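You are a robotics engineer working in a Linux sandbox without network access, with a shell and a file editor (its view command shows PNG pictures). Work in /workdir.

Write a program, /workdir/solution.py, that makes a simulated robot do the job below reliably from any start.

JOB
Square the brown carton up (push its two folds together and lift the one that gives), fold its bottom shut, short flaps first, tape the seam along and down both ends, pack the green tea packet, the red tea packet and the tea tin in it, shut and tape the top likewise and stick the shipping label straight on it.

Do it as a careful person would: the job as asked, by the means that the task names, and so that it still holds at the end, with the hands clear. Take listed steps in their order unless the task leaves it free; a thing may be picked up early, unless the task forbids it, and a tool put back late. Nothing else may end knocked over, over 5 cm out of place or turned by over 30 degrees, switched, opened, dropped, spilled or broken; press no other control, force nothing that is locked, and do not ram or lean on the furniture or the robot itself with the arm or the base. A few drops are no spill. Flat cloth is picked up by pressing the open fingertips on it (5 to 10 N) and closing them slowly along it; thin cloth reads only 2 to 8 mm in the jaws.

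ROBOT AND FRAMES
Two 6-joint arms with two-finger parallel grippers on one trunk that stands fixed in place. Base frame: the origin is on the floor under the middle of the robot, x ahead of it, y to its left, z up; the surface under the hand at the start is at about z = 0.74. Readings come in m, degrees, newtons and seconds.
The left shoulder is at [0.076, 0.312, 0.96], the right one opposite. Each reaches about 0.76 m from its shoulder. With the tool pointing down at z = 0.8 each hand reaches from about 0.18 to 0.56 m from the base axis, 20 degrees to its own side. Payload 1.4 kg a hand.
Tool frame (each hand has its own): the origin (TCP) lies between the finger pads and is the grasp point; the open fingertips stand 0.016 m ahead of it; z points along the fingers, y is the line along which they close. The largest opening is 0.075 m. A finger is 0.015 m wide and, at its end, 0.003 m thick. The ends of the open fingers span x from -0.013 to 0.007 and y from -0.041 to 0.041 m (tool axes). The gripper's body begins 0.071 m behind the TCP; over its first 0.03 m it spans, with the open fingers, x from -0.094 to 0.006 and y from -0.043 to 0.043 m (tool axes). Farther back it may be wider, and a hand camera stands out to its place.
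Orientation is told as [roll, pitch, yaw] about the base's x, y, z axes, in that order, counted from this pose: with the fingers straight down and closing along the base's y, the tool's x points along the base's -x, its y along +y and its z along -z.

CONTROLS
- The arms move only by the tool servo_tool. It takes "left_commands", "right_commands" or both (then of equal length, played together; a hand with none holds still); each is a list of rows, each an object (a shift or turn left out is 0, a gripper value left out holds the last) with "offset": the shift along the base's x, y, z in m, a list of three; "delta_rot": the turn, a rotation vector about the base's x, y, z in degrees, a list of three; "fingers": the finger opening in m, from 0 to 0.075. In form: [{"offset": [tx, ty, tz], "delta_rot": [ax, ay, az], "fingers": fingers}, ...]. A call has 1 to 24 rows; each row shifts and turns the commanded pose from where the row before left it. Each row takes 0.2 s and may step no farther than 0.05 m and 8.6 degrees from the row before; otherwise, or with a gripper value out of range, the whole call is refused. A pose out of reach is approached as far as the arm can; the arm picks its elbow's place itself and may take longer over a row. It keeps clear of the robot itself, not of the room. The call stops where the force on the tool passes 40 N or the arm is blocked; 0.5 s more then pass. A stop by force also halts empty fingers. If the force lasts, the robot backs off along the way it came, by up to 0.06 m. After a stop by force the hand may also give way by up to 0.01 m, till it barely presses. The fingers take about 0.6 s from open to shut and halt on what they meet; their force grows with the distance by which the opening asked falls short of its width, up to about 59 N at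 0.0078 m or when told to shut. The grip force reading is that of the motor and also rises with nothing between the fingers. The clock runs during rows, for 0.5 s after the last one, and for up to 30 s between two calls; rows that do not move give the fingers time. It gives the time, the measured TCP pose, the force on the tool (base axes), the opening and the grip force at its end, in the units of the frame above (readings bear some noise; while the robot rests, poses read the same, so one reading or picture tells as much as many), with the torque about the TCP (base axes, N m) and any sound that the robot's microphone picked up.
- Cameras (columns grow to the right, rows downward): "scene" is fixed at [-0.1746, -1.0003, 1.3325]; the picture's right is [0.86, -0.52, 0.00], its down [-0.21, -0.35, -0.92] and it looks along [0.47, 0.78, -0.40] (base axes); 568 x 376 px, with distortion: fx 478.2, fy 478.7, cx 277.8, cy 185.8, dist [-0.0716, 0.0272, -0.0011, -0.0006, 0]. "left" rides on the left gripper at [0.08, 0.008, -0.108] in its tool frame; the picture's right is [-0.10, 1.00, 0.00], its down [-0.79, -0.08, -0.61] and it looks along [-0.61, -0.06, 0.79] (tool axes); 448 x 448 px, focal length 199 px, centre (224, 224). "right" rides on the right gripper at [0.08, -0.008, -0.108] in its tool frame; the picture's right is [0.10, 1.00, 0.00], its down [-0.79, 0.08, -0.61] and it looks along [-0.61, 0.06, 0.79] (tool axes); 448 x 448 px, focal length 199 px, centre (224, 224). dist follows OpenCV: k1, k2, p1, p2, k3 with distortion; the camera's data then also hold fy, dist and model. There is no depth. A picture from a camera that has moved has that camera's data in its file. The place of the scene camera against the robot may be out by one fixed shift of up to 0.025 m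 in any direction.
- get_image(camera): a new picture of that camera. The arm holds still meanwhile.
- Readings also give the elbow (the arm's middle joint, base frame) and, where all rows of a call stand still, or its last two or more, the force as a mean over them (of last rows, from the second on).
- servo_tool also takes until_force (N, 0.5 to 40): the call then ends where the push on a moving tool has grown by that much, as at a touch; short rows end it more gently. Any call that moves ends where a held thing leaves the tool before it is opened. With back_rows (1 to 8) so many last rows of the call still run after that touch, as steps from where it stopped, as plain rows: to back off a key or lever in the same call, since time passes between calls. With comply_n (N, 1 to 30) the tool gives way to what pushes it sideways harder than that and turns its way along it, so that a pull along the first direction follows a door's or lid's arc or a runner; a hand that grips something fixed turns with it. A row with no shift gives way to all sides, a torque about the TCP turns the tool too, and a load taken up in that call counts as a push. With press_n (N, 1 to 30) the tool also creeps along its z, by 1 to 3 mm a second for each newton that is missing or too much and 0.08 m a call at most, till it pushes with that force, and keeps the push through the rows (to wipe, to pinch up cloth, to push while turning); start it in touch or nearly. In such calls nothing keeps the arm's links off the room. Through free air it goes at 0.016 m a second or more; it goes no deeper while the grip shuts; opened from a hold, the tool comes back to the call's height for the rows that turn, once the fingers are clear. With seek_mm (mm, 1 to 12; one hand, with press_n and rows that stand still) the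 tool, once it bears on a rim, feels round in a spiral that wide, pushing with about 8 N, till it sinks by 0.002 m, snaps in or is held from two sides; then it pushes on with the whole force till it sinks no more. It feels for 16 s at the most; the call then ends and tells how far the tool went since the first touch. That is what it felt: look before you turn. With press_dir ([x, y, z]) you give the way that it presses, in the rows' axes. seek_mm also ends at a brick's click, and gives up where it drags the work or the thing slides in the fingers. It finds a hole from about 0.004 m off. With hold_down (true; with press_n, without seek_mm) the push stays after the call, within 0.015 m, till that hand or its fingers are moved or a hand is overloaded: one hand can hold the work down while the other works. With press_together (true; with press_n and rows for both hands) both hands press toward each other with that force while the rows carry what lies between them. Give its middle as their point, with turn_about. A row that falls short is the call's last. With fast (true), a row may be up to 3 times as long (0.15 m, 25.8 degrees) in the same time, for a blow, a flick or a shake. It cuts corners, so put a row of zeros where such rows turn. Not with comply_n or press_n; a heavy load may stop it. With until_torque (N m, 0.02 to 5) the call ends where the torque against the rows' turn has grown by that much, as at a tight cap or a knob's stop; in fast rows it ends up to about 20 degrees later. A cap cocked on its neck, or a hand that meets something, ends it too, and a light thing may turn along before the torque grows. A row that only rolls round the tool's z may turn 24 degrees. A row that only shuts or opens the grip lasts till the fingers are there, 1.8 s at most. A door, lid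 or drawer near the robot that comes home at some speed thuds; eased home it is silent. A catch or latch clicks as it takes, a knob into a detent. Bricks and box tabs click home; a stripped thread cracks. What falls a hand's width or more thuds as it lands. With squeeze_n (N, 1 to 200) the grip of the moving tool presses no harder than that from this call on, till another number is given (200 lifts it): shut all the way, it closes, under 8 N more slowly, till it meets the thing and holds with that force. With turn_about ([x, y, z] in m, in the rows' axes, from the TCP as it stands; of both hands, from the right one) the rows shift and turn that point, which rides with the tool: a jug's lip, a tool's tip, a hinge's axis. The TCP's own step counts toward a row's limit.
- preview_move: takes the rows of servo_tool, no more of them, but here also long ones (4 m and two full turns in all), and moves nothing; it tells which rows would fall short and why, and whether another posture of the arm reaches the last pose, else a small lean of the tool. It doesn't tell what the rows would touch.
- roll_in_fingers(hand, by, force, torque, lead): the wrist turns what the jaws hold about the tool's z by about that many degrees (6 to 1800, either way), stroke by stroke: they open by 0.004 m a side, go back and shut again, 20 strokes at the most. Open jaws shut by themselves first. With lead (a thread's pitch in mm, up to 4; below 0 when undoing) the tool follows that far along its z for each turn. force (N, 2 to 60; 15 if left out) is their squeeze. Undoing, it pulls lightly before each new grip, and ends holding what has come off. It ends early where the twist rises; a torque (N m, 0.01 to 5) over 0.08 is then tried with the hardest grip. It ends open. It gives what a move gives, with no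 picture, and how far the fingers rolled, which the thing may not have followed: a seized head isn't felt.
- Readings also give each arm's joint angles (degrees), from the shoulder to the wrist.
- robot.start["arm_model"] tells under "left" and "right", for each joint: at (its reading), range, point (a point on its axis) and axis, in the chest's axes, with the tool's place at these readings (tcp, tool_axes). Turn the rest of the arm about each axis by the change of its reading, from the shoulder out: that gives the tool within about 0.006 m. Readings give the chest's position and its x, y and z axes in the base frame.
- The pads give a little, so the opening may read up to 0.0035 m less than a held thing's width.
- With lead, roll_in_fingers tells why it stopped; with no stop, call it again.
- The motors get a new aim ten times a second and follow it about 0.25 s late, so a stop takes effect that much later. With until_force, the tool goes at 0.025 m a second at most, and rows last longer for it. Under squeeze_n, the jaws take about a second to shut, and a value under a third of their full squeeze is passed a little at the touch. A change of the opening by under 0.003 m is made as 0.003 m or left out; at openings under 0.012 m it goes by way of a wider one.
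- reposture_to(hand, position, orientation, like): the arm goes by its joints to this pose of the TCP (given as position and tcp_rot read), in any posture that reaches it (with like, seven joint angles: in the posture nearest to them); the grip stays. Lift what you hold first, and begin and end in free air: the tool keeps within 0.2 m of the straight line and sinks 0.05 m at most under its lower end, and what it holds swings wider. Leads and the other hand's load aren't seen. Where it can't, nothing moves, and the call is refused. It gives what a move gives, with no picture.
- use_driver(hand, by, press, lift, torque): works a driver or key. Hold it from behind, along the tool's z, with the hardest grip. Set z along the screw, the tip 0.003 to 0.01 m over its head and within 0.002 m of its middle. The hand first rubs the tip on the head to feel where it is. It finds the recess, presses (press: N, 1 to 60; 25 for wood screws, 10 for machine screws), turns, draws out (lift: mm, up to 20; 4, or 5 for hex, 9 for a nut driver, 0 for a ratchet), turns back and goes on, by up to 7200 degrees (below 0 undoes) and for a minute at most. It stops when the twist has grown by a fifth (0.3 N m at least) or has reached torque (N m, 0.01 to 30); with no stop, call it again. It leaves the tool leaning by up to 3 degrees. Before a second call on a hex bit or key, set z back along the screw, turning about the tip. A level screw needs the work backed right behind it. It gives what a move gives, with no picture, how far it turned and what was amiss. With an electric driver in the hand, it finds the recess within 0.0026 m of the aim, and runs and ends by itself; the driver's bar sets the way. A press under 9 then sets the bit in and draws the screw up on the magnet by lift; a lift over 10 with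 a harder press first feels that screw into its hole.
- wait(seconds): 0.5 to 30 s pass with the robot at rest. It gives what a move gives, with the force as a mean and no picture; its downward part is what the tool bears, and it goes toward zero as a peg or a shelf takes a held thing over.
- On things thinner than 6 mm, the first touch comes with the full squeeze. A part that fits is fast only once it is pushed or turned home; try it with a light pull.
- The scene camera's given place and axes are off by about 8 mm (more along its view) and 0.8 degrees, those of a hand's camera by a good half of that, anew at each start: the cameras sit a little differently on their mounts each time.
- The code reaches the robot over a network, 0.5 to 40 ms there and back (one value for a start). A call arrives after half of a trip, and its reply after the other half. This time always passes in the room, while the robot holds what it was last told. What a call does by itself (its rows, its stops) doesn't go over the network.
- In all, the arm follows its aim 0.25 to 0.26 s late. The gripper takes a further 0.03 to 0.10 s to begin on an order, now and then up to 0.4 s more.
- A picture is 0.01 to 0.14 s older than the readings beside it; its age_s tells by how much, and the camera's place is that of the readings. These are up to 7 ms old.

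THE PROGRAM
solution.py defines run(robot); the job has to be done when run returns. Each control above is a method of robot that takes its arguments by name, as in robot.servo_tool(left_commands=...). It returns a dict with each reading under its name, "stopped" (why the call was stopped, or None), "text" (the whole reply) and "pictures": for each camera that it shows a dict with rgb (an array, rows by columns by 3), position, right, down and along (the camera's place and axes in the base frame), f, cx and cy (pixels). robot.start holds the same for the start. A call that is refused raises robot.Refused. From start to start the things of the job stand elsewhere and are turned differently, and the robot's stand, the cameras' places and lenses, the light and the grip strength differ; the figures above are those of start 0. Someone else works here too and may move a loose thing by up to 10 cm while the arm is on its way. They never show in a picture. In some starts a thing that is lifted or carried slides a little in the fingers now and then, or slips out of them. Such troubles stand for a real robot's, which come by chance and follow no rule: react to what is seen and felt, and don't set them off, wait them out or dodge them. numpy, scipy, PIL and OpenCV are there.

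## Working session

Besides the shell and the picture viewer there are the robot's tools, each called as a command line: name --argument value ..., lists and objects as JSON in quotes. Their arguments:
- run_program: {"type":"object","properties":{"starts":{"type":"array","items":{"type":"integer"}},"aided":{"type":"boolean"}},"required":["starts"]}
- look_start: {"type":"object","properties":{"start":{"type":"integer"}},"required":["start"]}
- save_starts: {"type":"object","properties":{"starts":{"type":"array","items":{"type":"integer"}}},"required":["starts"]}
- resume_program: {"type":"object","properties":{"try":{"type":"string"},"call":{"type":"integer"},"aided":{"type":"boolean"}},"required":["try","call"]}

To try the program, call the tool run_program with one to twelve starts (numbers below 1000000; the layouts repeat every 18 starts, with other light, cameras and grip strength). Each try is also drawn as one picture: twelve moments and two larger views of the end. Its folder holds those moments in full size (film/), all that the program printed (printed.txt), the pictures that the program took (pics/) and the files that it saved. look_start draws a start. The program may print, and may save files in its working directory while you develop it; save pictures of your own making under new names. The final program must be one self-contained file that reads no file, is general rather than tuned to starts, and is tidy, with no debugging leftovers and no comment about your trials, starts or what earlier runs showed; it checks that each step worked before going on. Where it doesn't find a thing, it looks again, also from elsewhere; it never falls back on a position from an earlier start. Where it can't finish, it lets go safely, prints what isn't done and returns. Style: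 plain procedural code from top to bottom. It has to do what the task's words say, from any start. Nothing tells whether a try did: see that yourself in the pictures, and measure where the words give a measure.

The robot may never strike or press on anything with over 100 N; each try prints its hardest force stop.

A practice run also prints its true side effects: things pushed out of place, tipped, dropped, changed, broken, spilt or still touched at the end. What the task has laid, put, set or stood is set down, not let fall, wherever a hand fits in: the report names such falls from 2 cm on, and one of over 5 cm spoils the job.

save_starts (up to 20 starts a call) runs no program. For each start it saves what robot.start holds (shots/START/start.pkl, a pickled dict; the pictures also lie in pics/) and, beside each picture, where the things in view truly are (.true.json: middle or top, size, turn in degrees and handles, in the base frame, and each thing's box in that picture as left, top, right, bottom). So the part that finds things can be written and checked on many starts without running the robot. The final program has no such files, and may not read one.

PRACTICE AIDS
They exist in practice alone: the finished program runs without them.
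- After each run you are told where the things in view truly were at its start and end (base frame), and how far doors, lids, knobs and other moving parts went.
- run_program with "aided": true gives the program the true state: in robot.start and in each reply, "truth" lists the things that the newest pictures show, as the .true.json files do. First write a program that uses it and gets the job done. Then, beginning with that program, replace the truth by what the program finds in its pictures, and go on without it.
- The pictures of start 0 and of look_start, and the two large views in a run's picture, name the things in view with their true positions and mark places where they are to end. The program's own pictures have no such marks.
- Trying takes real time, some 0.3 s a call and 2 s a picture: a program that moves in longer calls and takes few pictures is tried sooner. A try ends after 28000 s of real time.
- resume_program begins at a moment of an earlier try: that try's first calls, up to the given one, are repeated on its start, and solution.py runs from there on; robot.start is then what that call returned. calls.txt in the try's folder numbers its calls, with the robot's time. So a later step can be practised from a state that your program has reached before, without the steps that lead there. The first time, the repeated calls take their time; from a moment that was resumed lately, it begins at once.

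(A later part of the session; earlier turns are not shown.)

run_program --starts '[18,20,21,22,25,28,31,32,34,35]' --aided true

```text
start 18: the program ran to its end; ended at 622 s after 431 calls; force stops 0; side effects: none; picture: runs/062_start18/film.png
truly, at the start (base frame, m): brown carton middle [0.43, -0.141, 0.742], turned -91.0 degrees; tea packet middle [0.379, 0.246, 0.768], turned -91.0 degrees; brown carton inside top [0.385, -0.141, 0.818], turned -91.0 degrees; tea packet middle [0.376, 0.084, 0.768], turned -91.0 degrees; tea tin middle [0.378, 0.165, 0.768], turned -91.0 degrees; shipping label middle [0.548, 0.162, 0.823], turned -91.0 degrees; brown carton left bottom flap middle [0.345, -0.11, 0.748], turned to 0.0 degrees (shut 90.0, open 0.0); brown carton front bottom flap middle [0.341, -0.14, 0.742], turned to 0.0 degrees (shut 90.0, open 0.0); brown carton left wall middle [0.43, -0.111, 0.748], turned to 2.0 degrees (shut 90.0, open 0.0); parts board middle [0.478, 0.163, 0.744], turned -91.0 degrees; brown carton back bottom flap middle [0.339, -0.29, 0.751], turned to 0.0 degrees (shut 90.0, open 0.0); label feeder middle [0.574, 0.162, 0.785], turned -91.0 degrees; brown carton left top flap middle [0.515, -0.112, 0.748], turned to 0.0 degrees (shut 90.0, open 0.0); brown carton right bottom flap middle [0.342, -0.32, 0.744], turned to -0.0 degrees (shut 90.0, open 0.0); brown carton front top flap middle [0.519, -0.143, 0.742], turned to 0.0 degrees (shut 90.0, open 0.0); brown carton back wall middle [0.427, -0.291, 0.751], turned to 178.0 degrees (shut 90.0, open 0.0)
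truly, at the end (base frame, m): brown carton middle [0.345, -0.1, 0.866], turned -83.0 degrees; tea packet middle [0.379, 0.246, 0.768], turned -91.0 degrees; tea packet middle [0.374, 0.089, 0.768], turned -86.0 degrees; tea tin middle [0.378, 0.165, 0.768], turned -91.0 degrees; brown carton right bottom flap middle [0.429, -0.158, 0.915], turned to 87.4 degrees (shut 90.0, open 0.0); brown carton left bottom flap middle [0.413, -0.022, 0.915], turned to 86.9 degrees (shut 90.0, open 0.0); brown carton front bottom flap middle [0.375, -0.096, 0.94], turned to 52.8 degrees (shut 90.0, open 0.0); brown carton back bottom flap middle [0.473, -0.083, 0.946], turned to 40.0 degrees (shut 90.0, open 0.0); brown carton right wall middle [0.434, -0.196, 0.866], turned to 90.3 degrees (shut 90.0, open 0.0); brown carton left wall middle [0.408, 0.016, 0.866], turned to 90.3 degrees (shut 90.0, open 0.0); brown carton back wall middle [0.497, -0.08, 0.866], turned to 89.7 degrees (shut 90.0, open 0.0); brown carton right top flap middle [0.434, -0.196, 0.782], turned to 0.0 degrees (shut 90.0, open 0.0); brown carton front top flap middle [0.346, -0.1, 0.778], turned to 1.2 degrees (shut 90.0, open 0.0); parts board middle [0.478, 0.163, 0.744], turned -91.0 degrees; red tape gun middle [0.499, -0.506, 0.777], turned 9.0 degrees; leaflet middle [0.771, -0.123, 0.873], turned -90.0 degrees
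truly, parts that move: brown carton left bottom flap turns from 90 (shut) to 0 (open) degrees: 0 at the start, 0 to 134.9 on the way, 86.9 at the end; brown carton front bottom flap turns from 90 (shut) to 0 (open) degrees: 0 at the start, -2.4 to 90.4 on the way, 52.8 at the end; brown carton left wall turns from 90 (shut) to 0 (open) degrees: 2 at the start, 2 to 135.1 on the way, 90.3 at the end; brown carton back bottom flap turns from 90 (shut) to 0 (open) degrees: 0 at the start, -4.8 to 73.9 on the way, 40 at the end; brown carton left top flap turns from 90 (shut) to 0 (open) degrees: 0 at the start, 0 to 0 on the way, -0 at the end; brown carton right bottom flap turns from 90 (shut) to 0 (open) degrees: -0 at the start, -0 to 130.8 on the way, 87.4 at the end; brown carton front top flap turns from 90 (shut) to 0 (open) degrees: 0 at the start, -7.2 to 9.2 on the way, 1.2 at the end; brown carton back wall turns from 90 (shut) to 0 (open) degrees: 178 at the start, 45 to 178 on the way, 89.7 at the end
Could not turn its bottom up: the carton was not found.
Could not turn its bottom up: the carton was not found.
Could not fold the long bottom flaps: a flap stands up again.
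Could not fold the long bottom flaps: a flap stands up again.
Could not fold the long bottom flaps: a flap stands up again.

start 20: the program ran to its end; ended at 349 s after 204 calls; force stops 0; side effects: none; picture: runs/062_start20/film.png
truly, at the start (base frame, m): brown carton middle [0.4, -0.09, 0.742], turned -75.0 degrees; tea packet middle [0.346, 0.246, 0.768], turned -90.0 degrees; brown carton inside top [0.357, -0.102, 0.818], turned -75.0 degrees; tea packet middle [0.346, 0.084, 0.768], turned -90.0 degrees; tea tin middle [0.346, 0.165, 0.768], turned -90.0 degrees; shipping label middle [0.516, 0.165, 0.823], turned -90.0 degrees; brown carton left bottom flap middle [0.311, -0.084, 0.748], turned to 0.0 degrees (shut 90.0, open 0.0); brown carton front bottom flap middle [0.315, -0.114, 0.742], turned to 0.0 degrees (shut 90.0, open 0.0); parts board middle [0.446, 0.165, 0.744], turned -90.0 degrees; brown carton left wall middle [0.392, -0.061, 0.748], turned to 2.0 degrees (shut 90.0, open 0.0); brown carton back bottom flap middle [0.355, -0.258, 0.751], turned to 0.0 degrees (shut 90.0, open 0.0); brown carton back wall middle [0.44, -0.235, 0.751], turned to 178.0 degrees (shut 90.0, open 0.0); label feeder middle [0.542, 0.165, 0.785], turned -90.0 degrees; brown carton left top flap middle [0.474, -0.039, 0.748], turned to 0.0 degrees (shut 90.0, open 0.0); brown carton right bottom flap middle [0.366, -0.286, 0.744], turned to -0.0 degrees (shut 90.0, open 0.0); brown carton front top flap middle [0.486, -0.067, 0.742], turned to 0.0 degrees (shut 90.0, open 0.0)
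truly, at the end (base frame, m): brown carton middle [0.43, -0.062, 0.742], turned -85.0 degrees; tea packet middle [0.346, 0.246, 0.768], turned -90.0 degrees; tea packet middle [0.345, 0.087, 0.768], turned -87.0 degrees; tea tin middle [0.346, 0.165, 0.768], turned -90.0 degrees; shipping label middle [0.516, 0.165, 0.823], turned -90.0 degrees; brown carton back bottom flap middle [0.345, -0.109, 0.89], turned to 0.1 degrees (shut 90.0, open 0.0); brown carton right bottom flap middle [0.356, -0.195, 0.815], turned to 0.0 degrees (shut 90.0, open 0.0); brown carton back wall middle [0.433, -0.101, 0.89], turned to 105.3 degrees (shut 90.0, open 0.0); brown carton right wall middle [0.441, -0.188, 0.816], turned to 74.7 degrees (shut 90.0, open 0.0); brown carton left bottom flap middle [0.337, 0.017, 0.817], turned to -0.0 degrees (shut 90.0, open 0.0); brown carton left wall middle [0.422, 0.025, 0.817], turned to 74.7 degrees (shut 90.0, open 0.0); brown carton back top flap middle [0.522, -0.093, 0.89], turned to 0.0 degrees (shut 90.0, open 0.0); brown carton right top flap middle [0.525, -0.18, 0.815], turned to 0.0 degrees (shut 90.0, open 0.0); brown carton left top flap middle [0.506, 0.032, 0.816], turned to 1.4 degrees (shut 90.0, open 0.0); brown carton front bottom flap middle [0.341, -0.07, 0.742], turned to 0.2 degrees (shut 90.0, open 0.0); parts board middle [0.446, 0.165, 0.744], turned -90.0 degrees
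truly, parts that move: brown carton left bottom flap turns from 90 (shut) to 0 (open) degrees: 0 at the start, 0 to 0 on the way, -0 at the end; brown carton front bottom flap turns from 90 (shut) to 0 (open) degrees: 0 at the start, 0 to 0.2 on the way, 0.2 at the end; brown carton left wall turns from 90 (shut) to 0 (open) degrees: 2 at the start, 2 to 135.1 on the way, 74.7 at the end; brown carton back bottom flap turns from 90 (shut) to 0 (open) degrees: 0 at the start, 0 to 0.1 on the way, 0.1 at the end; brown carton back wall turns from 90 (shut) to 0 (open) degrees: 178 at the start, 45 to 178 on the way, 105.3 at the end; brown carton left top flap turns from 90 (shut) to 0 (open) degrees: 0 at the start, 0 to 1.4 on the way, 1.4 at the end; brown carton right bottom flap turns from 90 (shut) to 0 (open) degrees: -0 at the start, -0 to -0 on the way, 0 at the end; brown carton front top flap turns from 90 (shut) to 0 (open) degrees: 0 at the start, 0 to 0.8 on the way, 0.8 at the end
Could not turn its bottom up: the carton was not found.
Could not turn its bottom up: the carton was not found.
Could not turn its bottom up: the carton was not found.

start 21: the program ran to its end; ended at 739 s after 481 calls; force stops 0; side effects: none; picture: runs/062_start21/film.png
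truly, at the start (base frame, m): tea packet middle [0.346, 0.146, 0.768], turned -90.0 degrees; brown carton inside top [0.353, -0.206, 0.818], turned -82.0 degrees; tea packet middle [0.346, -0.016, 0.768], turned -90.0 degrees; tea tin middle [0.346, 0.065, 0.768], turned -90.0 degrees; shipping label middle [0.516, 0.065, 0.823], turned -90.0 degrees; brown carton left bottom flap middle [0.309, -0.182, 0.748], turned to 0.0 degrees (shut 90.0, open 0.0); brown carton front bottom flap middle [0.31, -0.212, 0.742], turned to 0.0 degrees (shut 90.0, open 0.0); brown carton left wall middle [0.393, -0.17, 0.748], turned to 2.0 degrees (shut 90.0, open 0.0); brown carton left top flap middle [0.478, -0.159, 0.748], turned to 0.0 degrees (shut 90.0, open 0.0); tea towel middle [0.429, 0.296, 0.768], its own corners [[0.437, 0.395, 0.749], [0.537, 0.352, 0.745], [0.493, 0.296, 0.775], [0.313, 0.304, 0.745]], 17% lying open; brown carton front top flap middle [0.486, -0.188, 0.742], turned to 0.0 degrees (shut 90.0, open 0.0); washing tub middle [0.446, 0.315, 0.77], turned -90.0 degrees; brown carton back bottom flap middle [0.33, -0.361, 0.751], turned to 0.0 degrees (shut 90.0, open 0.0); brown carton back wall middle [0.418, -0.349, 0.751], turned to 178.0 degrees (shut 90.0, open 0.0); parts board middle [0.446, 0.065, 0.744], turned -90.0 degrees; brown carton right bottom flap middle [0.338, -0.39, 0.744], turned to -0.0 degrees (shut 90.0, open 0.0)
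truly, at the end (base frame, m): brown carton middle [0.382, -0.228, 0.866], turned -52.0 degrees; tea packet middle [0.346, 0.146, 0.768], turned -90.0 degrees; brown carton inside top [0.443, -0.181, 0.911], turned -52.0 degrees; tea packet middle [0.346, -0.016, 0.768], turned -90.0 degrees; tea tin middle [0.346, 0.065, 0.768], turned -90.0 degrees; shipping label middle [0.516, 0.065, 0.823], turned -90.0 degrees; brown carton right bottom flap middle [0.487, -0.236, 0.913], turned to 90.0 degrees (shut 90.0, open 0.0); brown carton front bottom flap middle [0.412, -0.205, 0.917], turned to 90.3 degrees (shut 90.0, open 0.0); brown carton right wall middle [0.51, -0.267, 0.866], turned to 88.1 degrees (shut 90.0, open 0.0); brown carton left bottom flap middle [0.401, -0.129, 0.913], turned to 90.0 degrees (shut 90.0, open 0.0); brown carton back bottom flap middle [0.476, -0.161, 0.917], turned to 90.3 degrees (shut 90.0, open 0.0); brown carton left wall middle [0.379, -0.098, 0.866], turned to 88.1 degrees (shut 90.0, open 0.0); brown carton right top flap middle [0.51, -0.267, 0.782], turned to 0.0 degrees (shut 90.0, open 0.0); brown carton front top flap middle [0.383, -0.228, 0.778], turned to 0.5 degrees (shut 90.0, open 0.0); brown carton back wall middle [0.507, -0.138, 0.866], turned to 91.9 degrees (shut 90.0, open 0.0); brown carton left top flap middle [0.379, -0.098, 0.782], turned to 0.1 degrees (shut 90.0, open 0.0)
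truly, parts that move: brown carton left bottom flap turns from 90 (shut) to 0 (open) degrees: 0 at the start, 0 to 135 on the way, 90 at the end; brown carton front bottom flap turns from 90 (shut) to 0 (open) degrees: 0 at the start, -0.2 to 90.6 on the way, 90.3 at the end; brown carton left wall turns from 90 (shut) to 0 (open) degrees: 2 at the start, 2 to 135.1 on the way, 88.1 at the end; brown carton left top flap turns from 90 (shut) to 0 (open) degrees: 0 at the start, 0 to 0.1 on the way, 0.1 at the end; brown carton front top flap turns from 90 (shut) to 0 (open) degrees: 0 at the start, -3.2 to 5.5 on the way, 0.5 at the end; brown carton back bottom flap turns from 90 (shut) to 0 (open) degrees: 0 at the start, -2.8 to 90.3 on the way, 90.3 at the end; brown carton back wall turns from 90 (shut) to 0 (open) degrees: 178 at the start, 45 to 178 on the way, 91.9 at the end; brown carton right bottom flap turns from 90 (shut) to 0 (open) degrees: -0 at the start, -0 to 133.1 on the way, 90 at the end
Could not square the carton up: the carton is not square.
Could not square the carton up: the carton is not square.
Could not tape the bottom: the roller does not find the carton's far end.
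Could not tape the bottom: the roller does not find the carton's far end.
Could not tape the bottom: a stretch of the seam or an end is bare.

start 22: the program ran to its end; ended at 296 s after 210 calls; force stops 1, the hardest at 40 N; side effects: none; picture: runs/062_start22/film.png
truly, at the start (base frame, m): brown carton middle [0.539, -0.286, 0.742], turned -103.0 degrees; tea packet middle [0.468, 0.041, 0.768], turned -87.0 degrees; brown carton inside top [0.496, -0.276, 0.818], turned -103.0 degrees; tea packet middle [0.476, -0.121, 0.768], turned -87.0 degrees; tea tin middle [0.472, -0.04, 0.768], turned -87.0 degrees; shipping label middle [0.642, -0.032, 0.823], turned -87.0 degrees; brown carton left bottom flap middle [0.463, -0.238, 0.748], turned to 0.0 degrees (shut 90.0, open 0.0); brown carton front bottom flap middle [0.453, -0.266, 0.742], turned to 0.0 degrees (shut 90.0, open 0.0); brown carton back bottom flap middle [0.42, -0.413, 0.751], turned to 0.0 degrees (shut 90.0, open 0.0); brown carton left wall middle [0.546, -0.257, 0.748], turned to 2.0 degrees (shut 90.0, open 0.0); brown carton back wall middle [0.506, -0.432, 0.751], turned to 178.0 degrees (shut 90.0, open 0.0); brown carton left top flap middle [0.629, -0.275, 0.748], turned to 0.0 degrees (shut 90.0, open 0.0); parts board middle [0.572, -0.035, 0.744], turned -87.0 degrees; brown carton front top flap middle [0.626, -0.305, 0.742], turned to 0.0 degrees (shut 90.0, open 0.0); tea towel middle [0.579, 0.196, 0.768], its own corners [[0.587, 0.295, 0.749], [0.687, 0.252, 0.745], [0.643, 0.196, 0.775], [0.463, 0.204, 0.745]], 17% lying open; brown carton back top flap middle [0.593, -0.452, 0.751], turned to 0.0 degrees (shut 90.0, open 0.0)
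truly, at the end (base frame, m): brown carton middle [0.444, -0.304, 0.742], turned -81.0 degrees; tea packet middle [0.468, 0.041, 0.768], turned -87.0 degrees; brown carton inside top [0.399, -0.311, 0.818], turned -81.0 degrees; tea packet middle [0.475, -0.109, 0.768], turned -87.0 degrees; tea tin middle [0.472, -0.04, 0.768], turned -87.0 degrees; shipping label middle [0.642, -0.032, 0.823], turned -87.0 degrees; brown carton left wall middle [0.436, -0.256, 0.793], turned to 39.3 degrees (shut 90.0, open 0.0); brown carton left bottom flap middle [0.352, -0.269, 0.793], turned to 0.0 degrees (shut 90.0, open 0.0); brown carton back wall middle [0.462, -0.418, 0.841], turned to 140.7 degrees (shut 90.0, open 0.0); brown carton left top flap middle [0.52, -0.243, 0.793], turned to -0.0 degrees (shut 90.0, open 0.0); brown carton back bottom flap middle [0.374, -0.432, 0.841], turned to 0.1 degrees (shut 90.0, open 0.0); brown carton front bottom flap middle [0.356, -0.318, 0.742], turned to 1.0 degrees (shut 90.0, open 0.0); brown carton back top flap middle [0.549, -0.404, 0.841], turned to 0.0 degrees (shut 90.0, open 0.0); brown carton right wall middle [0.469, -0.466, 0.79], turned to 39.3 degrees (shut 90.0, open 0.0); brown carton right bottom flap middle [0.385, -0.479, 0.79], turned to -0.0 degrees (shut 90.0, open 0.0); brown carton right top flap middle [0.553, -0.452, 0.79], turned to -0.1 degrees (shut 90.0, open 0.0)
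truly, parts that move: brown carton left bottom flap turns from 90 (shut) to 0 (open) degrees: 0 at the start, 0 to 0 on the way, 0 at the end; brown carton front bottom flap turns from 90 (shut) to 0 (open) degrees: 0 at the start, 0 to 1.2 on the way, 1 at the end; brown carton back bottom flap turns from 90 (shut) to 0 (open) degrees: 0 at the start, 0 to 0.1 on the way, 0.1 at the end; brown carton left wall turns from 90 (shut) to 0 (open) degrees: 2 at the start, 2 to 88 on the way, 39.3 at the end; brown carton back wall turns from 90 (shut) to 0 (open) degrees: 178 at the start, 92 to 178 on the way, 140.7 at the end; brown carton left top flap turns from 90 (shut) to 0 (open) degrees: 0 at the start, 0 to 0 on the way, -0 at the end; brown carton front top flap turns from 90 (shut) to 0 (open) degrees: 0 at the start, 0 to 0.6 on the way, 0.5 at the end; brown carton back top flap turns from 90 (shut) to 0 (open) degrees: 0 at the start, 0 to 0 on the way, 0 at the end
Could not square the carton up: the left hand cannot reach.
Could not square the carton up: the arm was stopped: stopped in row 2 (left hand): the force on the tool passed its limit at 40 N (the readings are from after the stop); the commanded pose is now the measured one.
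Could not square the carton up: the left hand cannot reach.

start 25: the program ran to its end; ended at 1025 s after 734 calls; force stops 1, the hardest at 43 N; side effects: order carton left is still touched; order camomile is still touched; picture: runs/062_start25/film.png
truly, at the start (base frame, m): tea packet middle [0.29, 0.197, 0.768], turned -90.0 degrees; brown carton inside top [0.376, -0.132, 0.818], turned -108.0 degrees; tea packet middle [0.29, 0.035, 0.768], turned -90.0 degrees; tea tin middle [0.29, 0.116, 0.768], turned -90.0 degrees; shipping label middle [0.46, 0.116, 0.823], turned -90.0 degrees; brown carton front bottom flap middle [0.334, -0.118, 0.742], turned to 0.0 degrees (shut 90.0, open 0.0); brown carton left bottom flap middle [0.347, -0.091, 0.748], turned to 0.0 degrees (shut 90.0, open 0.0); parts board middle [0.39, 0.116, 0.744], turned -90.0 degrees; brown carton back bottom flap middle [0.288, -0.261, 0.751], turned to 0.0 degrees (shut 90.0, open 0.0); brown carton left wall middle [0.428, -0.117, 0.748], turned to 2.0 degrees (shut 90.0, open 0.0); label feeder middle [0.486, 0.116, 0.785], turned -90.0 degrees; brown carton back wall middle [0.373, -0.288, 0.751], turned to 178.0 degrees (shut 90.0, open 0.0); brown carton left top flap middle [0.508, -0.142, 0.748], turned to 0.0 degrees (shut 90.0, open 0.0); brown carton front top flap middle [0.503, -0.172, 0.742], turned to 0.0 degrees (shut 90.0, open 0.0); tea towel middle [0.379, 0.346, 0.768], its own corners [[0.387, 0.445, 0.749], [0.487, 0.402, 0.745], [0.443, 0.346, 0.775], [0.263, 0.354, 0.745]], 17% lying open; brown carton back top flap middle [0.457, -0.315, 0.751], turned to 0.0 degrees (shut 90.0, open 0.0)
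truly, at the end (base frame, m): brown carton middle [0.451, -0.185, 0.792], turned -78.0 degrees; tea packet middle [0.364, -0.253, 0.767], turned 159.0 degrees; brown carton inside top [0.376, -0.201, 0.748], turned -78.0 degrees; tea packet middle [0.397, -0.158, 0.767], turned 27.0 degrees; tea tin middle [0.413, -0.263, 0.812], turned 131.0 degrees; shipping label middle [0.46, 0.116, 0.823], turned -90.0 degrees; brown carton right wall middle [0.4, -0.309, 0.792], turned to 87.5 degrees (shut 90.0, open 0.0); brown carton right bottom flap middle [0.39, -0.272, 0.745], turned to 89.7 degrees (shut 90.0, open 0.0); brown carton right top flap middle [0.4, -0.31, 0.877], turned to -1.4 degrees (shut 90.0, open 0.0); brown carton front bottom flap middle [0.414, -0.193, 0.742], turned to 90.0 degrees (shut 90.0, open 0.0); brown carton front top flap middle [0.45, -0.185, 0.881], turned to 1.5 degrees (shut 90.0, open 0.0); brown carton back bottom flap middle [0.34, -0.216, 0.742], turned to 90.0 degrees (shut 90.0, open 0.0); brown carton back wall middle [0.302, -0.224, 0.792], turned to 92.5 degrees (shut 90.0, open 0.0); brown carton back top flap middle [0.302, -0.224, 0.881], turned to -1.3 degrees (shut 90.0, open 0.0); brown carton left bottom flap middle [0.363, -0.137, 0.745], turned to 89.7 degrees (shut 90.0, open 0.0); brown carton left wall middle [0.354, -0.1, 0.792], turned to 87.5 degrees (shut 90.0, open 0.0)
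truly, parts that move: brown carton front bottom flap turns from 90 (shut) to 0 (open) degrees: 0 at the start, -2.5 to 90.6 on the way, 90 at the end; brown carton left bottom flap turns from 90 (shut) to 0 (open) degrees: 0 at the start, 0 to 136.6 on the way, 89.7 at the end; brown carton back bottom flap turns from 90 (shut) to 0 (open) degrees: 0 at the start, -3.2 to 90.3 on the way, 90 at the end; brown carton left wall turns from 90 (shut) to 0 (open) degrees: 2 at the start, 2 to 135.1 on the way, 87.5 at the end; brown carton back wall turns from 90 (shut) to 0 (open) degrees: 178 at the start, 45 to 178 on the way, 92.5 at the end; brown carton left top flap turns from 90 (shut) to 0 (open) degrees: 0 at the start, -19.2 to 1.5 on the way, -8.7 at the end; brown carton front top flap turns from 90 (shut) to 0 (open) degrees: 0 at the start, -2.9 to 6.8 on the way, 1.5 at the end; brown carton back top flap turns from 90 (shut) to 0 (open) degrees: 0 at the start, -4.9 to 5.2 on the way, -1.3 at the end
Could not pack the tea tin: something is in the right hand's way.
Could not pack the tea tin: the arm was stopped: stopped in row 2 (right hand): the force on the tool passed its limit at 43 N (the readings are from after the stop); the commanded pose is now the measured one.
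Could not pack the tea tin: something is in the right hand's way.

start 28: the program ran to its end; ended at 779 s after 538 calls; force stops 0; side effects: order hibiscus is still touched; picture: runs/062_start28/film.png
truly, at the start (base frame, m): brown carton middle [0.46, -0.149, 0.742], turned -106.0 degrees; tea packet middle [0.332, 0.192, 0.768], turned -93.0 degrees; brown carton inside top [0.418, -0.137, 0.818], turned -106.0 degrees; tea packet middle [0.323, 0.03, 0.768], turned -93.0 degrees; tea tin middle [0.328, 0.111, 0.768], turned -93.0 degrees; shipping label middle [0.497, 0.101, 0.823], turned -93.0 degrees; tea towel middle [0.429, 0.346, 0.768], its own corners [[0.437, 0.445, 0.749], [0.537, 0.403, 0.745], [0.493, 0.346, 0.775], [0.313, 0.354, 0.745]], 17% lying open; brown carton left bottom flap middle [0.387, -0.097, 0.748], turned to 0.0 degrees (shut 90.0, open 0.0); brown carton front bottom flap middle [0.375, -0.125, 0.742], turned to 0.0 degrees (shut 90.0, open 0.0); washing tub middle [0.446, 0.365, 0.77], turned -90.0 degrees; brown carton back bottom flap middle [0.335, -0.269, 0.751], turned to 0.0 degrees (shut 90.0, open 0.0); brown carton left wall middle [0.469, -0.12, 0.748], turned to 2.0 degrees (shut 90.0, open 0.0); brown carton back wall middle [0.42, -0.293, 0.751], turned to 178.0 degrees (shut 90.0, open 0.0); parts board middle [0.427, 0.105, 0.744], turned -93.0 degrees; brown carton left top flap middle [0.55, -0.142, 0.748], turned to 0.0 degrees (shut 90.0, open 0.0); brown carton front top flap middle [0.546, -0.173, 0.742], turned to 0.0 degrees (shut 90.0, open 0.0)
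truly, at the end (base frame, m): brown carton middle [0.492, -0.233, 0.792], turned -82.0 degrees; tea packet middle [0.432, -0.194, 0.767], turned 12.0 degrees; brown carton inside top [0.416, -0.244, 0.748], turned -82.0 degrees; tea packet middle [0.323, 0.03, 0.847], turned -93.0 degrees; tea tin middle [0.328, 0.111, 0.768], turned -93.0 degrees; shipping label middle [0.498, 0.102, 0.823], turned -93.0 degrees; parts board middle [0.428, 0.105, 0.744], turned -93.0 degrees; brown carton left top flap middle [0.4, -0.14, 0.877], turned to -1.5 degrees (shut 90.0, open 0.0); brown carton left wall middle [0.4, -0.141, 0.792], turned to 87.6 degrees (shut 90.0, open 0.0); label feeder middle [0.524, 0.1, 0.785], turned -93.0 degrees; brown carton left bottom flap middle [0.408, -0.179, 0.746], turned to 89.9 degrees (shut 90.0, open 0.0); brown carton back top flap middle [0.341, -0.261, 0.881], turned to 1.1 degrees (shut 90.0, open 0.0); brown carton back wall middle [0.341, -0.261, 0.792], turned to 92.4 degrees (shut 90.0, open 0.0); brown carton front top flap middle [0.491, -0.233, 0.881], turned to 0.8 degrees (shut 90.0, open 0.0); brown carton back bottom flap middle [0.378, -0.256, 0.742], turned to 90.2 degrees (shut 90.0, open 0.0); brown carton front bottom flap middle [0.454, -0.238, 0.742], turned to 90.2 degrees (shut 90.0, open 0.0)
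truly, parts that move: brown carton left bottom flap turns from 90 (shut) to 0 (open) degrees: 0 at the start, 0 to 135.5 on the way, 89.9 at the end; brown carton front bottom flap turns from 90 (shut) to 0 (open) degrees: 0 at the start, -2.5 to 90.6 on the way, 90.2 at the end; brown carton back bottom flap turns from 90 (shut) to 0 (open) degrees: 0 at the start, -5.4 to 90.3 on the way, 90.2 at the end; brown carton left wall turns from 90 (shut) to 0 (open) degrees: 2 at the start, 2 to 135.1 on the way, 87.6 at the end; brown carton back wall turns from 90 (shut) to 0 (open) degrees: 178 at the start, 45 to 178 on the way, 92.4 at the end; brown carton left top flap turns from 90 (shut) to 0 (open) degrees: 0 at the start, -1.5 to 0 on the way, -1.5 at the end; brown carton front top flap turns from 90 (shut) to 0 (open) degrees: 0 at the start, -2 to 10.3 on the way, 0.8 at the end; brown carton back top flap turns from 90 (shut) to 0 (open) degrees: 0 at the start, -3 to 6.3 on the way, 1.1 at the end
Could not pack the red tea packet: there is no room for the red tea packet.
Could not pack the red tea packet: there is no room for the red tea packet.
Could not pack the red tea packet: there is no room for the red tea packet.

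start 31: the program ran to its end; ended at 525 s after 347 calls; force stops 0; side effects: none; picture: runs/062_start31/film.png
truly, at the start (base frame, m): brown carton middle [0.376, -0.195, 0.742], turned -90.0 degrees; tea packet middle [0.296, 0.146, 0.768], turned -90.0 degrees; brown carton inside top [0.331, -0.195, 0.818], turned -90.0 degrees; tea packet middle [0.296, -0.016, 0.768], turned -90.0 degrees; tea tin middle [0.296, 0.065, 0.768], turned -90.0 degrees; shipping label middle [0.466, 0.065, 0.823], turned -90.0 degrees; brown carton left wall middle [0.376, -0.165, 0.748], turned to 2.0 degrees (shut 90.0, open 0.0); brown carton left bottom flap middle [0.291, -0.165, 0.748], turned to 0.0 degrees (shut 90.0, open 0.0); brown carton front bottom flap middle [0.287, -0.195, 0.742], turned to 0.0 degrees (shut 90.0, open 0.0); brown carton left top flap middle [0.461, -0.165, 0.748], turned to 0.0 degrees (shut 90.0, open 0.0); brown carton front top flap middle [0.465, -0.195, 0.742], turned to 0.0 degrees (shut 90.0, open 0.0); parts board middle [0.396, 0.065, 0.744], turned -90.0 degrees; brown carton back wall middle [0.376, -0.345, 0.751], turned to 178.0 degrees (shut 90.0, open 0.0); brown carton back bottom flap middle [0.287, -0.345, 0.751], turned to 0.0 degrees (shut 90.0, open 0.0); label feeder middle [0.492, 0.065, 0.785], turned -90.0 degrees; brown carton back top flap middle [0.465, -0.345, 0.751], turned to 0.0 degrees (shut 90.0, open 0.0)
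truly, at the end (base frame, m): brown carton middle [0.293, -0.192, 0.866], turned -83.0 degrees; tea packet middle [0.296, 0.146, 0.768], turned -90.0 degrees; brown carton inside top [0.37, -0.182, 0.911], turned -83.0 degrees; tea packet middle [0.296, -0.016, 0.768], turned -90.0 degrees; tea tin middle [0.296, 0.065, 0.768], turned -90.0 degrees; brown carton right bottom flap middle [0.379, -0.252, 0.915], turned to 87.5 degrees (shut 90.0, open 0.0); brown carton left bottom flap middle [0.361, -0.116, 0.914], turned to 88.2 degrees (shut 90.0, open 0.0); brown carton front bottom flap middle [0.324, -0.188, 0.94], turned to 53.0 degrees (shut 90.0, open 0.0); brown carton back bottom flap middle [0.423, -0.18, 0.947], turned to 38.6 degrees (shut 90.0, open 0.0); brown carton right wall middle [0.383, -0.29, 0.866], turned to 88.5 degrees (shut 90.0, open 0.0); brown carton left wall middle [0.357, -0.078, 0.866], turned to 88.5 degrees (shut 90.0, open 0.0); brown carton back wall middle [0.446, -0.177, 0.866], turned to 91.5 degrees (shut 90.0, open 0.0); brown carton right top flap middle [0.382, -0.29, 0.781], turned to 0.0 degrees (shut 90.0, open 0.0); brown carton front top flap middle [0.294, -0.192, 0.778], turned to 1.4 degrees (shut 90.0, open 0.0); parts board middle [0.396, 0.065, 0.744], turned -90.0 degrees; leaflet middle [0.662, -0.256, 0.873], turned -90.0 degrees
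truly, parts that move: brown carton left wall turns from 90 (shut) to 0 (open) degrees: 2 at the start, 2 to 135.1 on the way, 88.5 at the end; brown carton left bottom flap turns from 90 (shut) to 0 (open) degrees: 0 at the start, 0 to 135.1 on the way, 88.2 at the end; brown carton front bottom flap turns from 90 (shut) to 0 (open) degrees: 0 at the start, -1.6 to 90.6 on the way, 53 at the end; brown carton left top flap turns from 90 (shut) to 0 (open) degrees: 0 at the start, 0 to 0 on the way, -0 at the end; brown carton front top flap turns from 90 (shut) to 0 (open) degrees: 0 at the start, -9.9 to 7.6 on the way, 1.4 at the end; brown carton back wall turns from 90 (shut) to 0 (open) degrees: 178 at the start, 44.9 to 178 on the way, 91.5 at the end; brown carton back bottom flap turns from 90 (shut) to 0 (open) degrees: 0 at the start, -8.3 to 71.8 on the way, 38.6 at the end; brown carton back top flap turns from 90 (shut) to 0 (open) degrees: 0 at the start, -2.8 to 18.4 on the way, 6.7 at the end
Could not fold the long bottom flaps: a flap stands up again.
Could not fold the long bottom flaps: a flap stands up again.
Could not fold the long bottom flaps: a flap stands up again.

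start 32: the program ran to its end; ended at 904 s after 625 calls; force stops 0; side effects: order hibiscus is still touched; picture: runs/062_start32/film.png
truly, at the start (base frame, m): tea packet middle [0.445, 0.182, 0.768], turned -92.0 degrees; brown carton inside top [0.486, -0.147, 0.818], turned -87.0 degrees; tea packet middle [0.438, 0.021, 0.768], turned -92.0 degrees; tea tin middle [0.441, 0.102, 0.768], turned -92.0 degrees; shipping label middle [0.611, 0.095, 0.823], turned -92.0 degrees; brown carton left bottom flap middle [0.444, -0.118, 0.748], turned to 0.0 degrees (shut 90.0, open 0.0); brown carton front bottom flap middle [0.442, -0.149, 0.742], turned to 0.0 degrees (shut 90.0, open 0.0); brown carton back bottom flap middle [0.449, -0.298, 0.751], turned to 0.0 degrees (shut 90.0, open 0.0); brown carton left wall middle [0.529, -0.114, 0.748], turned to 2.0 degrees (shut 90.0, open 0.0); parts board middle [0.541, 0.098, 0.744], turned -92.0 degrees; brown carton right bottom flap middle [0.454, -0.328, 0.744], turned to -0.0 degrees (shut 90.0, open 0.0); brown carton back wall middle [0.538, -0.294, 0.751], turned to 178.0 degrees (shut 90.0, open 0.0); tea towel middle [0.529, 0.346, 0.768], its own corners [[0.537, 0.445, 0.749], [0.637, 0.403, 0.745], [0.593, 0.346, 0.775], [0.413, 0.354, 0.745]], 17% lying open; label feeder middle [0.637, 0.094, 0.785], turned -92.0 degrees; brown carton right wall middle [0.539, -0.325, 0.744], turned to 2.0 degrees (shut 90.0, open 0.0); brown carton left top flap middle [0.614, -0.11, 0.748], turned to 0.0 degrees (shut 90.0, open 0.0)
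truly, at the end (base frame, m): brown carton middle [0.515, -0.234, 0.792], turned -84.0 degrees; tea packet middle [0.459, -0.194, 0.767], turned 8.0 degrees; tea packet middle [0.439, 0.025, 0.842], turned -91.0 degrees; tea tin middle [0.441, 0.102, 0.768], turned -92.0 degrees; shipping label middle [0.611, 0.095, 0.823], turned -92.0 degrees; parts board middle [0.541, 0.098, 0.744], turned -92.0 degrees; brown carton left top flap middle [0.428, -0.139, 0.877], turned to 0.8 degrees (shut 90.0, open 0.0); brown carton left wall middle [0.428, -0.138, 0.792], turned to 87.4 degrees (shut 90.0, open 0.0); label feeder middle [0.637, 0.094, 0.785], turned -92.0 degrees; brown carton front top flap middle [0.515, -0.234, 0.881], turned to -0.4 degrees (shut 90.0, open 0.0); brown carton back top flap middle [0.363, -0.255, 0.881], turned to 0.5 degrees (shut 90.0, open 0.0); brown carton back wall middle [0.362, -0.255, 0.792], turned to 92.6 degrees (shut 90.0, open 0.0); tea towel middle [0.529, 0.346, 0.768], its own corners [[0.537, 0.445, 0.749], [0.637, 0.403, 0.745], [0.593, 0.346, 0.775], [0.413, 0.354, 0.745]], 17% lying open; washing tub middle [0.546, 0.365, 0.77], turned -90.0 degrees; brown carton right top flap middle [0.449, -0.351, 0.877], turned to 0.1 degrees (shut 90.0, open 0.0); brown carton right wall middle [0.449, -0.351, 0.792], turned to 87.4 degrees (shut 90.0, open 0.0)
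truly, parts that move: brown carton left bottom flap turns from 90 (shut) to 0 (open) degrees: 0 at the start, 0 to 136.4 on the way, 89.9 at the end; brown carton front bottom flap turns from 90 (shut) to 0 (open) degrees: 0 at the start, -0.2 to 90.5 on the way, 90.2 at the end; brown carton back bottom flap turns from 90 (shut) to 0 (open) degrees: 0 at the start, -5.3 to 90.3 on the way, 90.2 at the end; brown carton left wall turns from 90 (shut) to 0 (open) degrees: 2 at the start, 2 to 135.1 on the way, 87.4 at the end; brown carton right bottom flap turns from 90 (shut) to 0 (open) degrees: -0 at the start, -0 to 133.5 on the way, 89.9 at the end; brown carton back wall turns from 90 (shut) to 0 (open) degrees: 178 at the start, 45 to 178 on the way, 92.6 at the end; brown carton right wall turns from 90 (shut) to 0 (open) degrees: 2 at the start, 2 to 135.1 on the way, 87.4 at the end; brown carton left top flap turns from 90 (shut) to 0 (open) degrees: 0 at the start, 0 to 1.5 on the way, 0.8 at the end
Could not tape the bottom: the roller does not find the carton's far end.
Could not tape the bottom: the roller does not find the carton's far end.
Could not pack the red tea packet: there is no room for the red tea packet.
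Could not pack the red tea packet: there is no room for the red tea packet.
Could not pack the red tea packet: there is no room for the red tea packet.

start 34: the program ran to its end; ended at 366 s after 224 calls; force stops 0; side effects: none; picture: runs/062_start34/film.png
truly, at the start (base frame, m): brown carton middle [0.395, -0.126, 0.742], turned -86.0 degrees; tea packet middle [0.328, 0.244, 0.768], turned -87.0 degrees; brown carton inside top [0.35, -0.129, 0.818], turned -86.0 degrees; tea packet middle [0.337, 0.083, 0.768], turned -87.0 degrees; tea tin middle [0.332, 0.164, 0.768], turned -87.0 degrees; shipping label middle [0.502, 0.174, 0.823], turned -87.0 degrees; brown carton left bottom flap middle [0.308, -0.101, 0.748], turned to 0.0 degrees (shut 90.0, open 0.0); brown carton front bottom flap middle [0.306, -0.132, 0.742], turned to 0.0 degrees (shut 90.0, open 0.0); parts board middle [0.432, 0.169, 0.744], turned -87.0 degrees; brown carton left wall middle [0.393, -0.096, 0.748], turned to 2.0 degrees (shut 90.0, open 0.0); label feeder middle [0.528, 0.175, 0.785], turned -87.0 degrees; tea towel middle [0.429, 0.396, 0.768], its own corners [[0.437, 0.495, 0.749], [0.537, 0.453, 0.745], [0.493, 0.396, 0.775], [0.313, 0.404, 0.745]], 17% lying open; washing tub middle [0.446, 0.415, 0.77], turned -90.0 degrees; brown carton left top flap middle [0.478, -0.091, 0.748], turned to 0.0 degrees (shut 90.0, open 0.0); brown carton back bottom flap middle [0.315, -0.281, 0.751], turned to 0.0 degrees (shut 90.0, open 0.0); brown carton front top flap middle [0.484, -0.121, 0.742], turned to 0.0 degrees (shut 90.0, open 0.0)
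truly, at the end (base frame, m): brown carton middle [0.313, -0.089, 0.866], turned -26.0 degrees; tea packet middle [0.328, 0.244, 0.768], turned -87.0 degrees; brown carton inside top [0.346, -0.02, 0.911], turned -26.0 degrees; tea packet middle [0.337, 0.083, 0.768], turned -87.0 degrees; tea tin middle [0.332, 0.164, 0.768], turned -87.0 degrees; shipping label middle [0.502, 0.174, 0.823], turned -87.0 degrees; brown carton left bottom flap middle [0.293, -0.027, 0.951], turned to 1.3 degrees (shut 90.0, open 0.0); brown carton front bottom flap middle [0.305, -0.103, 0.952], turned to -24.9 degrees (shut 90.0, open 0.0); brown carton right bottom flap middle [0.482, -0.122, 0.951], turned to 1.4 degrees (shut 90.0, open 0.0); brown carton back bottom flap middle [0.462, -0.061, 0.955], turned to -0.0 degrees (shut 90.0, open 0.0); brown carton left wall middle [0.293, -0.027, 0.866], turned to 35.5 degrees (shut 90.0, open 0.0); brown carton right wall middle [0.482, -0.123, 0.866], turned to 35.5 degrees (shut 90.0, open 0.0); brown carton back wall middle [0.462, -0.061, 0.866], turned to 144.5 degrees (shut 90.0, open 0.0); brown carton left top flap middle [0.293, -0.026, 0.782], turned to -0.3 degrees (shut 90.0, open 0.0); brown carton front top flap middle [0.313, -0.088, 0.778], turned to 0.7 degrees (shut 90.0, open 0.0); brown carton right top flap middle [0.482, -0.123, 0.782], turned to -0.5 degrees (shut 90.0, open 0.0)
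truly, parts that move: brown carton left bottom flap turns from 90 (shut) to 0 (open) degrees: 0 at the start, 0 to 13.3 on the way, 1.3 at the end; brown carton front bottom flap turns from 90 (shut) to 0 (open) degrees: 0 at the start, -46 to 0.1 on the way, -24.9 at the end; brown carton left wall turns from 90 (shut) to 0 (open) degrees: 2 at the start, 2 to 135.1 on the way, 35.5 at the end; brown carton left top flap turns from 90 (shut) to 0 (open) degrees: 0 at the start, -0.3 to 0 on the way, -0.3 at the end; brown carton back bottom flap turns from 90 (shut) to 0 (open) degrees: 0 at the start, -8.9 to 0 on the way, -0 at the end; brown carton front top flap turns from 90 (shut) to 0 (open) degrees: 0 at the start, -13.8 to 0.7 on the way, 0.7 at the end; brown carton back wall turns from 90 (shut) to 0 (open) degrees: 178 at the start, 45 to 178 on the way, 144.5 at the end; brown carton right bottom flap turns from 90 (shut) to 0 (open) degrees: -0 at the start, -0 to 8.9 on the way, 1.4 at the end
Could not fold the short bottom flaps: the carton was not found.
Could not fold the short bottom flaps: the carton was not found.
Could not fold the short bottom flaps: the carton was not found.

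start 35: the program ran to its end; ended at 261 s after 209 calls; force stops 0; side effects: none; picture: runs/062_start35/film.png
truly, at the start (base frame, m): brown carton middle [0.445, -0.109, 0.742], turned -101.0 degrees; tea packet middle [0.337, 0.245, 0.768], turned -95.0 degrees; brown carton inside top [0.402, -0.101, 0.818], turned -101.0 degrees; tea packet middle [0.322, 0.084, 0.768], turned -95.0 degrees; tea tin middle [0.33, 0.165, 0.768], turned -95.0 degrees; shipping label middle [0.499, 0.149, 0.823], turned -95.0 degrees; parts board middle [0.429, 0.155, 0.744], turned -95.0 degrees; brown carton left bottom flap middle [0.368, -0.064, 0.748], turned to 0.0 degrees (shut 90.0, open 0.0); brown carton front bottom flap middle [0.358, -0.093, 0.742], turned to 0.0 degrees (shut 90.0, open 0.0); label feeder middle [0.525, 0.146, 0.785], turned -95.0 degrees; brown carton left wall middle [0.451, -0.08, 0.748], turned to 2.0 degrees (shut 90.0, open 0.0); brown carton back bottom flap middle [0.33, -0.24, 0.751], turned to 0.0 degrees (shut 90.0, open 0.0); tea towel middle [0.429, 0.396, 0.768], its own corners [[0.437, 0.495, 0.749], [0.537, 0.452, 0.745], [0.493, 0.396, 0.775], [0.313, 0.404, 0.745]], 17% lying open; brown carton right bottom flap middle [0.329, -0.27, 0.744], turned to -0.0 degrees (shut 90.0, open 0.0); brown carton back wall middle [0.418, -0.256, 0.751], turned to 178.0 degrees (shut 90.0, open 0.0); washing tub middle [0.446, 0.415, 0.77], turned -90.0 degrees
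truly, at the end (base frame, m): brown carton middle [0.436, -0.115, 0.742], turned -94.0 degrees; tea packet middle [0.338, 0.245, 0.768], turned -95.0 degrees; brown carton inside top [0.392, -0.113, 0.818], turned -94.0 degrees; tea packet middle [0.322, 0.084, 0.768], turned -95.0 degrees; tea tin middle [0.33, 0.164, 0.768], turned -95.0 degrees; shipping label middle [0.5, 0.148, 0.823], turned -95.0 degrees; brown carton left wall middle [0.438, -0.085, 0.748], turned to 2.0 degrees (shut 90.0, open 0.0); brown carton back wall middle [0.427, -0.265, 0.751], turned to 178.0 degrees (shut 90.0, open 0.0); brown carton left bottom flap middle [0.354, -0.08, 0.748], turned to 0.0 degrees (shut 90.0, open 0.0); brown carton right wall middle [0.425, -0.295, 0.744], turned to 2.0 degrees (shut 90.0, open 0.0); brown carton back bottom flap middle [0.338, -0.259, 0.751], turned to 0.0 degrees (shut 90.0, open 0.0); brown carton left top flap middle [0.523, -0.091, 0.748], turned to 0.0 degrees (shut 90.0, open 0.0); brown carton right bottom flap middle [0.34, -0.29, 0.744], turned to 0.0 degrees (shut 90.0, open 0.0); brown carton front bottom flap middle [0.348, -0.11, 0.742], turned to 0.1 degrees (shut 90.0, open 0.0); brown carton back top flap middle [0.515, -0.271, 0.751], turned to 0.0 degrees (shut 90.0, open 0.0); brown carton right top flap middle [0.51, -0.3, 0.744], turned to 0.0 degrees (shut 90.0, open 0.0)
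truly, parts that move: brown carton left bottom flap turns from 90 (shut) to 0 (open) degrees: 0 at the start, 0 to 0 on the way, 0 at the end; brown carton front bottom flap turns from 90 (shut) to 0 (open) degrees: 0 at the start, 0 to 0.1 on the way, 0.1 at the end; brown carton left wall turns from 90 (shut) to 0 (open) degrees: 2 at the start, 2 to 2 on the way, 2 at the end; brown carton back bottom flap turns from 90 (shut) to 0 (open) degrees: 0 at the start, 0 to 0 on the way, 0 at the end; brown carton right bottom flap turns from 90 (shut) to 0 (open) degrees: -0 at the start, -0 to -0 on the way, 0 at the end; brown carton back wall turns from 90 (shut) to 0 (open) degrees: 178 at the start, 178 to 178 on the way, 178 at the end; brown carton left top flap turns from 90 (shut) to 0 (open) degrees: 0 at the start, 0 to 0 on the way, 0 at the end; brown carton right wall turns from 90 (shut) to 0 (open) degrees: 2 at the start, 2 to 2 on the way, 2 at the end
Could not push the carton's folds together: the carton does not stay where it is.
Could not push the carton's folds together: the carton stays flat.
Could not push the carton's folds together: the carton was not found.
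```

```bash
cd /workdir; cat > dev/nt.sh <<'E'
#!/bin/sh
# nt.sh run pattern [n] [keep flaps]: notes from the first match on
awk "/$2/{f=1} f" /workdir/runs/$1/notes.txt | grep -v "HEARD rip$" | sed 's/ p-\?0 / /g; s/  */ /g; s/^\(\[[0-9]*\) [0-9]*s\]/\1]/; s/ cpu[0-9]*//; s/look carton/L/; s/ h\[.*//' | if [ -z "$4" ]; then sed 's/\[[-0-9nan ]*|[-0-9nan ]*\]//g'; else cat; fi | cut -c1-160 | head -${3:-20}
E
sh dev/nt.sh 062_start35 "step 1" 16; echo; sh dev/nt.sh 062_start20 "step 2" 14
```

```text
[44] === step 1 push the carton's folds together
[48] L 0.6 slr 0.39 (426 -161 745) r90 y80.3 w1.2  TRUE (432 -183 746) r90 y79.2 w2.0 
[54] L 0.5 slr 0.30 (423 -163 744) r90 y80.9 w0.6  TRUE (431 -183 746) r90 y79.3 w2.0 
[65] L inf slr 0.30 (422 -167 744) r90 y84.9 w0.3  TRUE (430 -186 746) r90 y83.9 w2.0 
[68] L 0.5 slrr 0.31 (423 -163 744) r90 y85.0 w0.6  TRUE (430 -186 746) r90 y83.8 w2.0 
[74] L inf slr 0.29 (422 -167 745) r90 y85.2 w1.3  TRUE (430 -186 746) r90 y83.9 w2.0 
[77] L 0.5 slrr 0.32 (422 -166 745) r90 y85.1 w1.3  TRUE (430 -186 746) r90 y83.8 w2.0 
[83] L inf slr 0.29 (421 -166 743) r90 y85.5 w0.1  TRUE (430 -186 746) r90 y83.9 w2.0 
[86] L 0.5 slrr 0.34 (421 -164 744) r90 y85.1 w0.7  TRUE (430 -186 746) r90 y83.8 w2.0 
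[92] L inf slr 0.30 (421 -166 743) r90 y85.7 w-0.1  TRUE (430 -186 746) r90 y83.9 w2.0 
[95] L 0.5 slrr 0.33 (421 -165 744) r90 y85.4 w0.2  TRUE (430 -186 746) r90 y83.8 w2.0 
[101] L inf slr 0.30 (421 -166 743) r90 y85.8 w-0.0  TRUE (430 -186 746) r90 y83.9 w2.0 
[104] L 0.5 slrr 0.30 (423 -165 744) r90 y85.3 w0.3  TRUE (430 -186 746) r90 y83.8 w2.0 
[104] PRINT Could not push the carton's folds together: the carton does not stay where it is.
[108] L 0.5 slr 0.33 (423 -164 744) r90 y84.8 w0.9  TRUE (430 -186 746) r90 y83.8 w2.0 
[114] L inf slr 0.30 (421 -166 743) r90 y85.6 w0.0  TRUE (430 -186 746) r90 y83.9 w2.0 

[97] === step 2 square the carton up
[103] L 0.4 slr 0.43 (428 -154 776) r90 y94.8 w25.8  TRUE (426 -153 777) r90 y94.8 w26.0 
[136] L 0.7 sr 0.47 (429 -189 818) r90 y92.6 w92.3  TRUE (428 -186 818) r90 y93.3 w93.0 
[137] === step 3 turn its bottom up
[140] L 0.7 sr 0.52 (430 -188 818) r90 y92.5 w93.1  TRUE (428 -186 818) r90 y93.3 w93.0 
[146] L 0.5 slr 0.50 (430 -187 818) r90 y92.6 w93.6  TRUE (428 -186 818) r90 y93.4 w93.0 
[159] L 0.6 slr 0.35 (434 -107 818) r90 y93.0 w92.4  TRUE (431 -81 816) r90 y95.1 w74.7 
[165] L inf slr 0.27 (433 -90 818) r90 y94.3 w88.4  TRUE (431 -81 816) r90 y95.1 w74.7 
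[168] L inf slrr 0.29 (435 -101 818) r90 y95.4 w90.6  TRUE (431 -81 816) r90 y95.1 w74.7 
[171] L inf slrrl 0.28 (436 -103 818) r90 y94.1 w90.9  TRUE (431 -81 816) r90 y95.1 w74.7 
[171] PRINT Could not turn its bottom up: the carton was not found.
[175] L 0.5 slr 0.37 (436 -105 818) r90 y94.4 w90.7  TRUE (431 -81 816) r90 y95.1 w74.7 
[181] L inf slr 0.28 (433 -97 818) r90 y93.4 w89.1  TRUE (431 -81 816) r90 y95.1 w74.7 
[184] L inf slrr 0.27 (435 -94 818) r90 y94.7 w89.1  TRUE (431 -81 816) r90 y95.1 w74.7 
```

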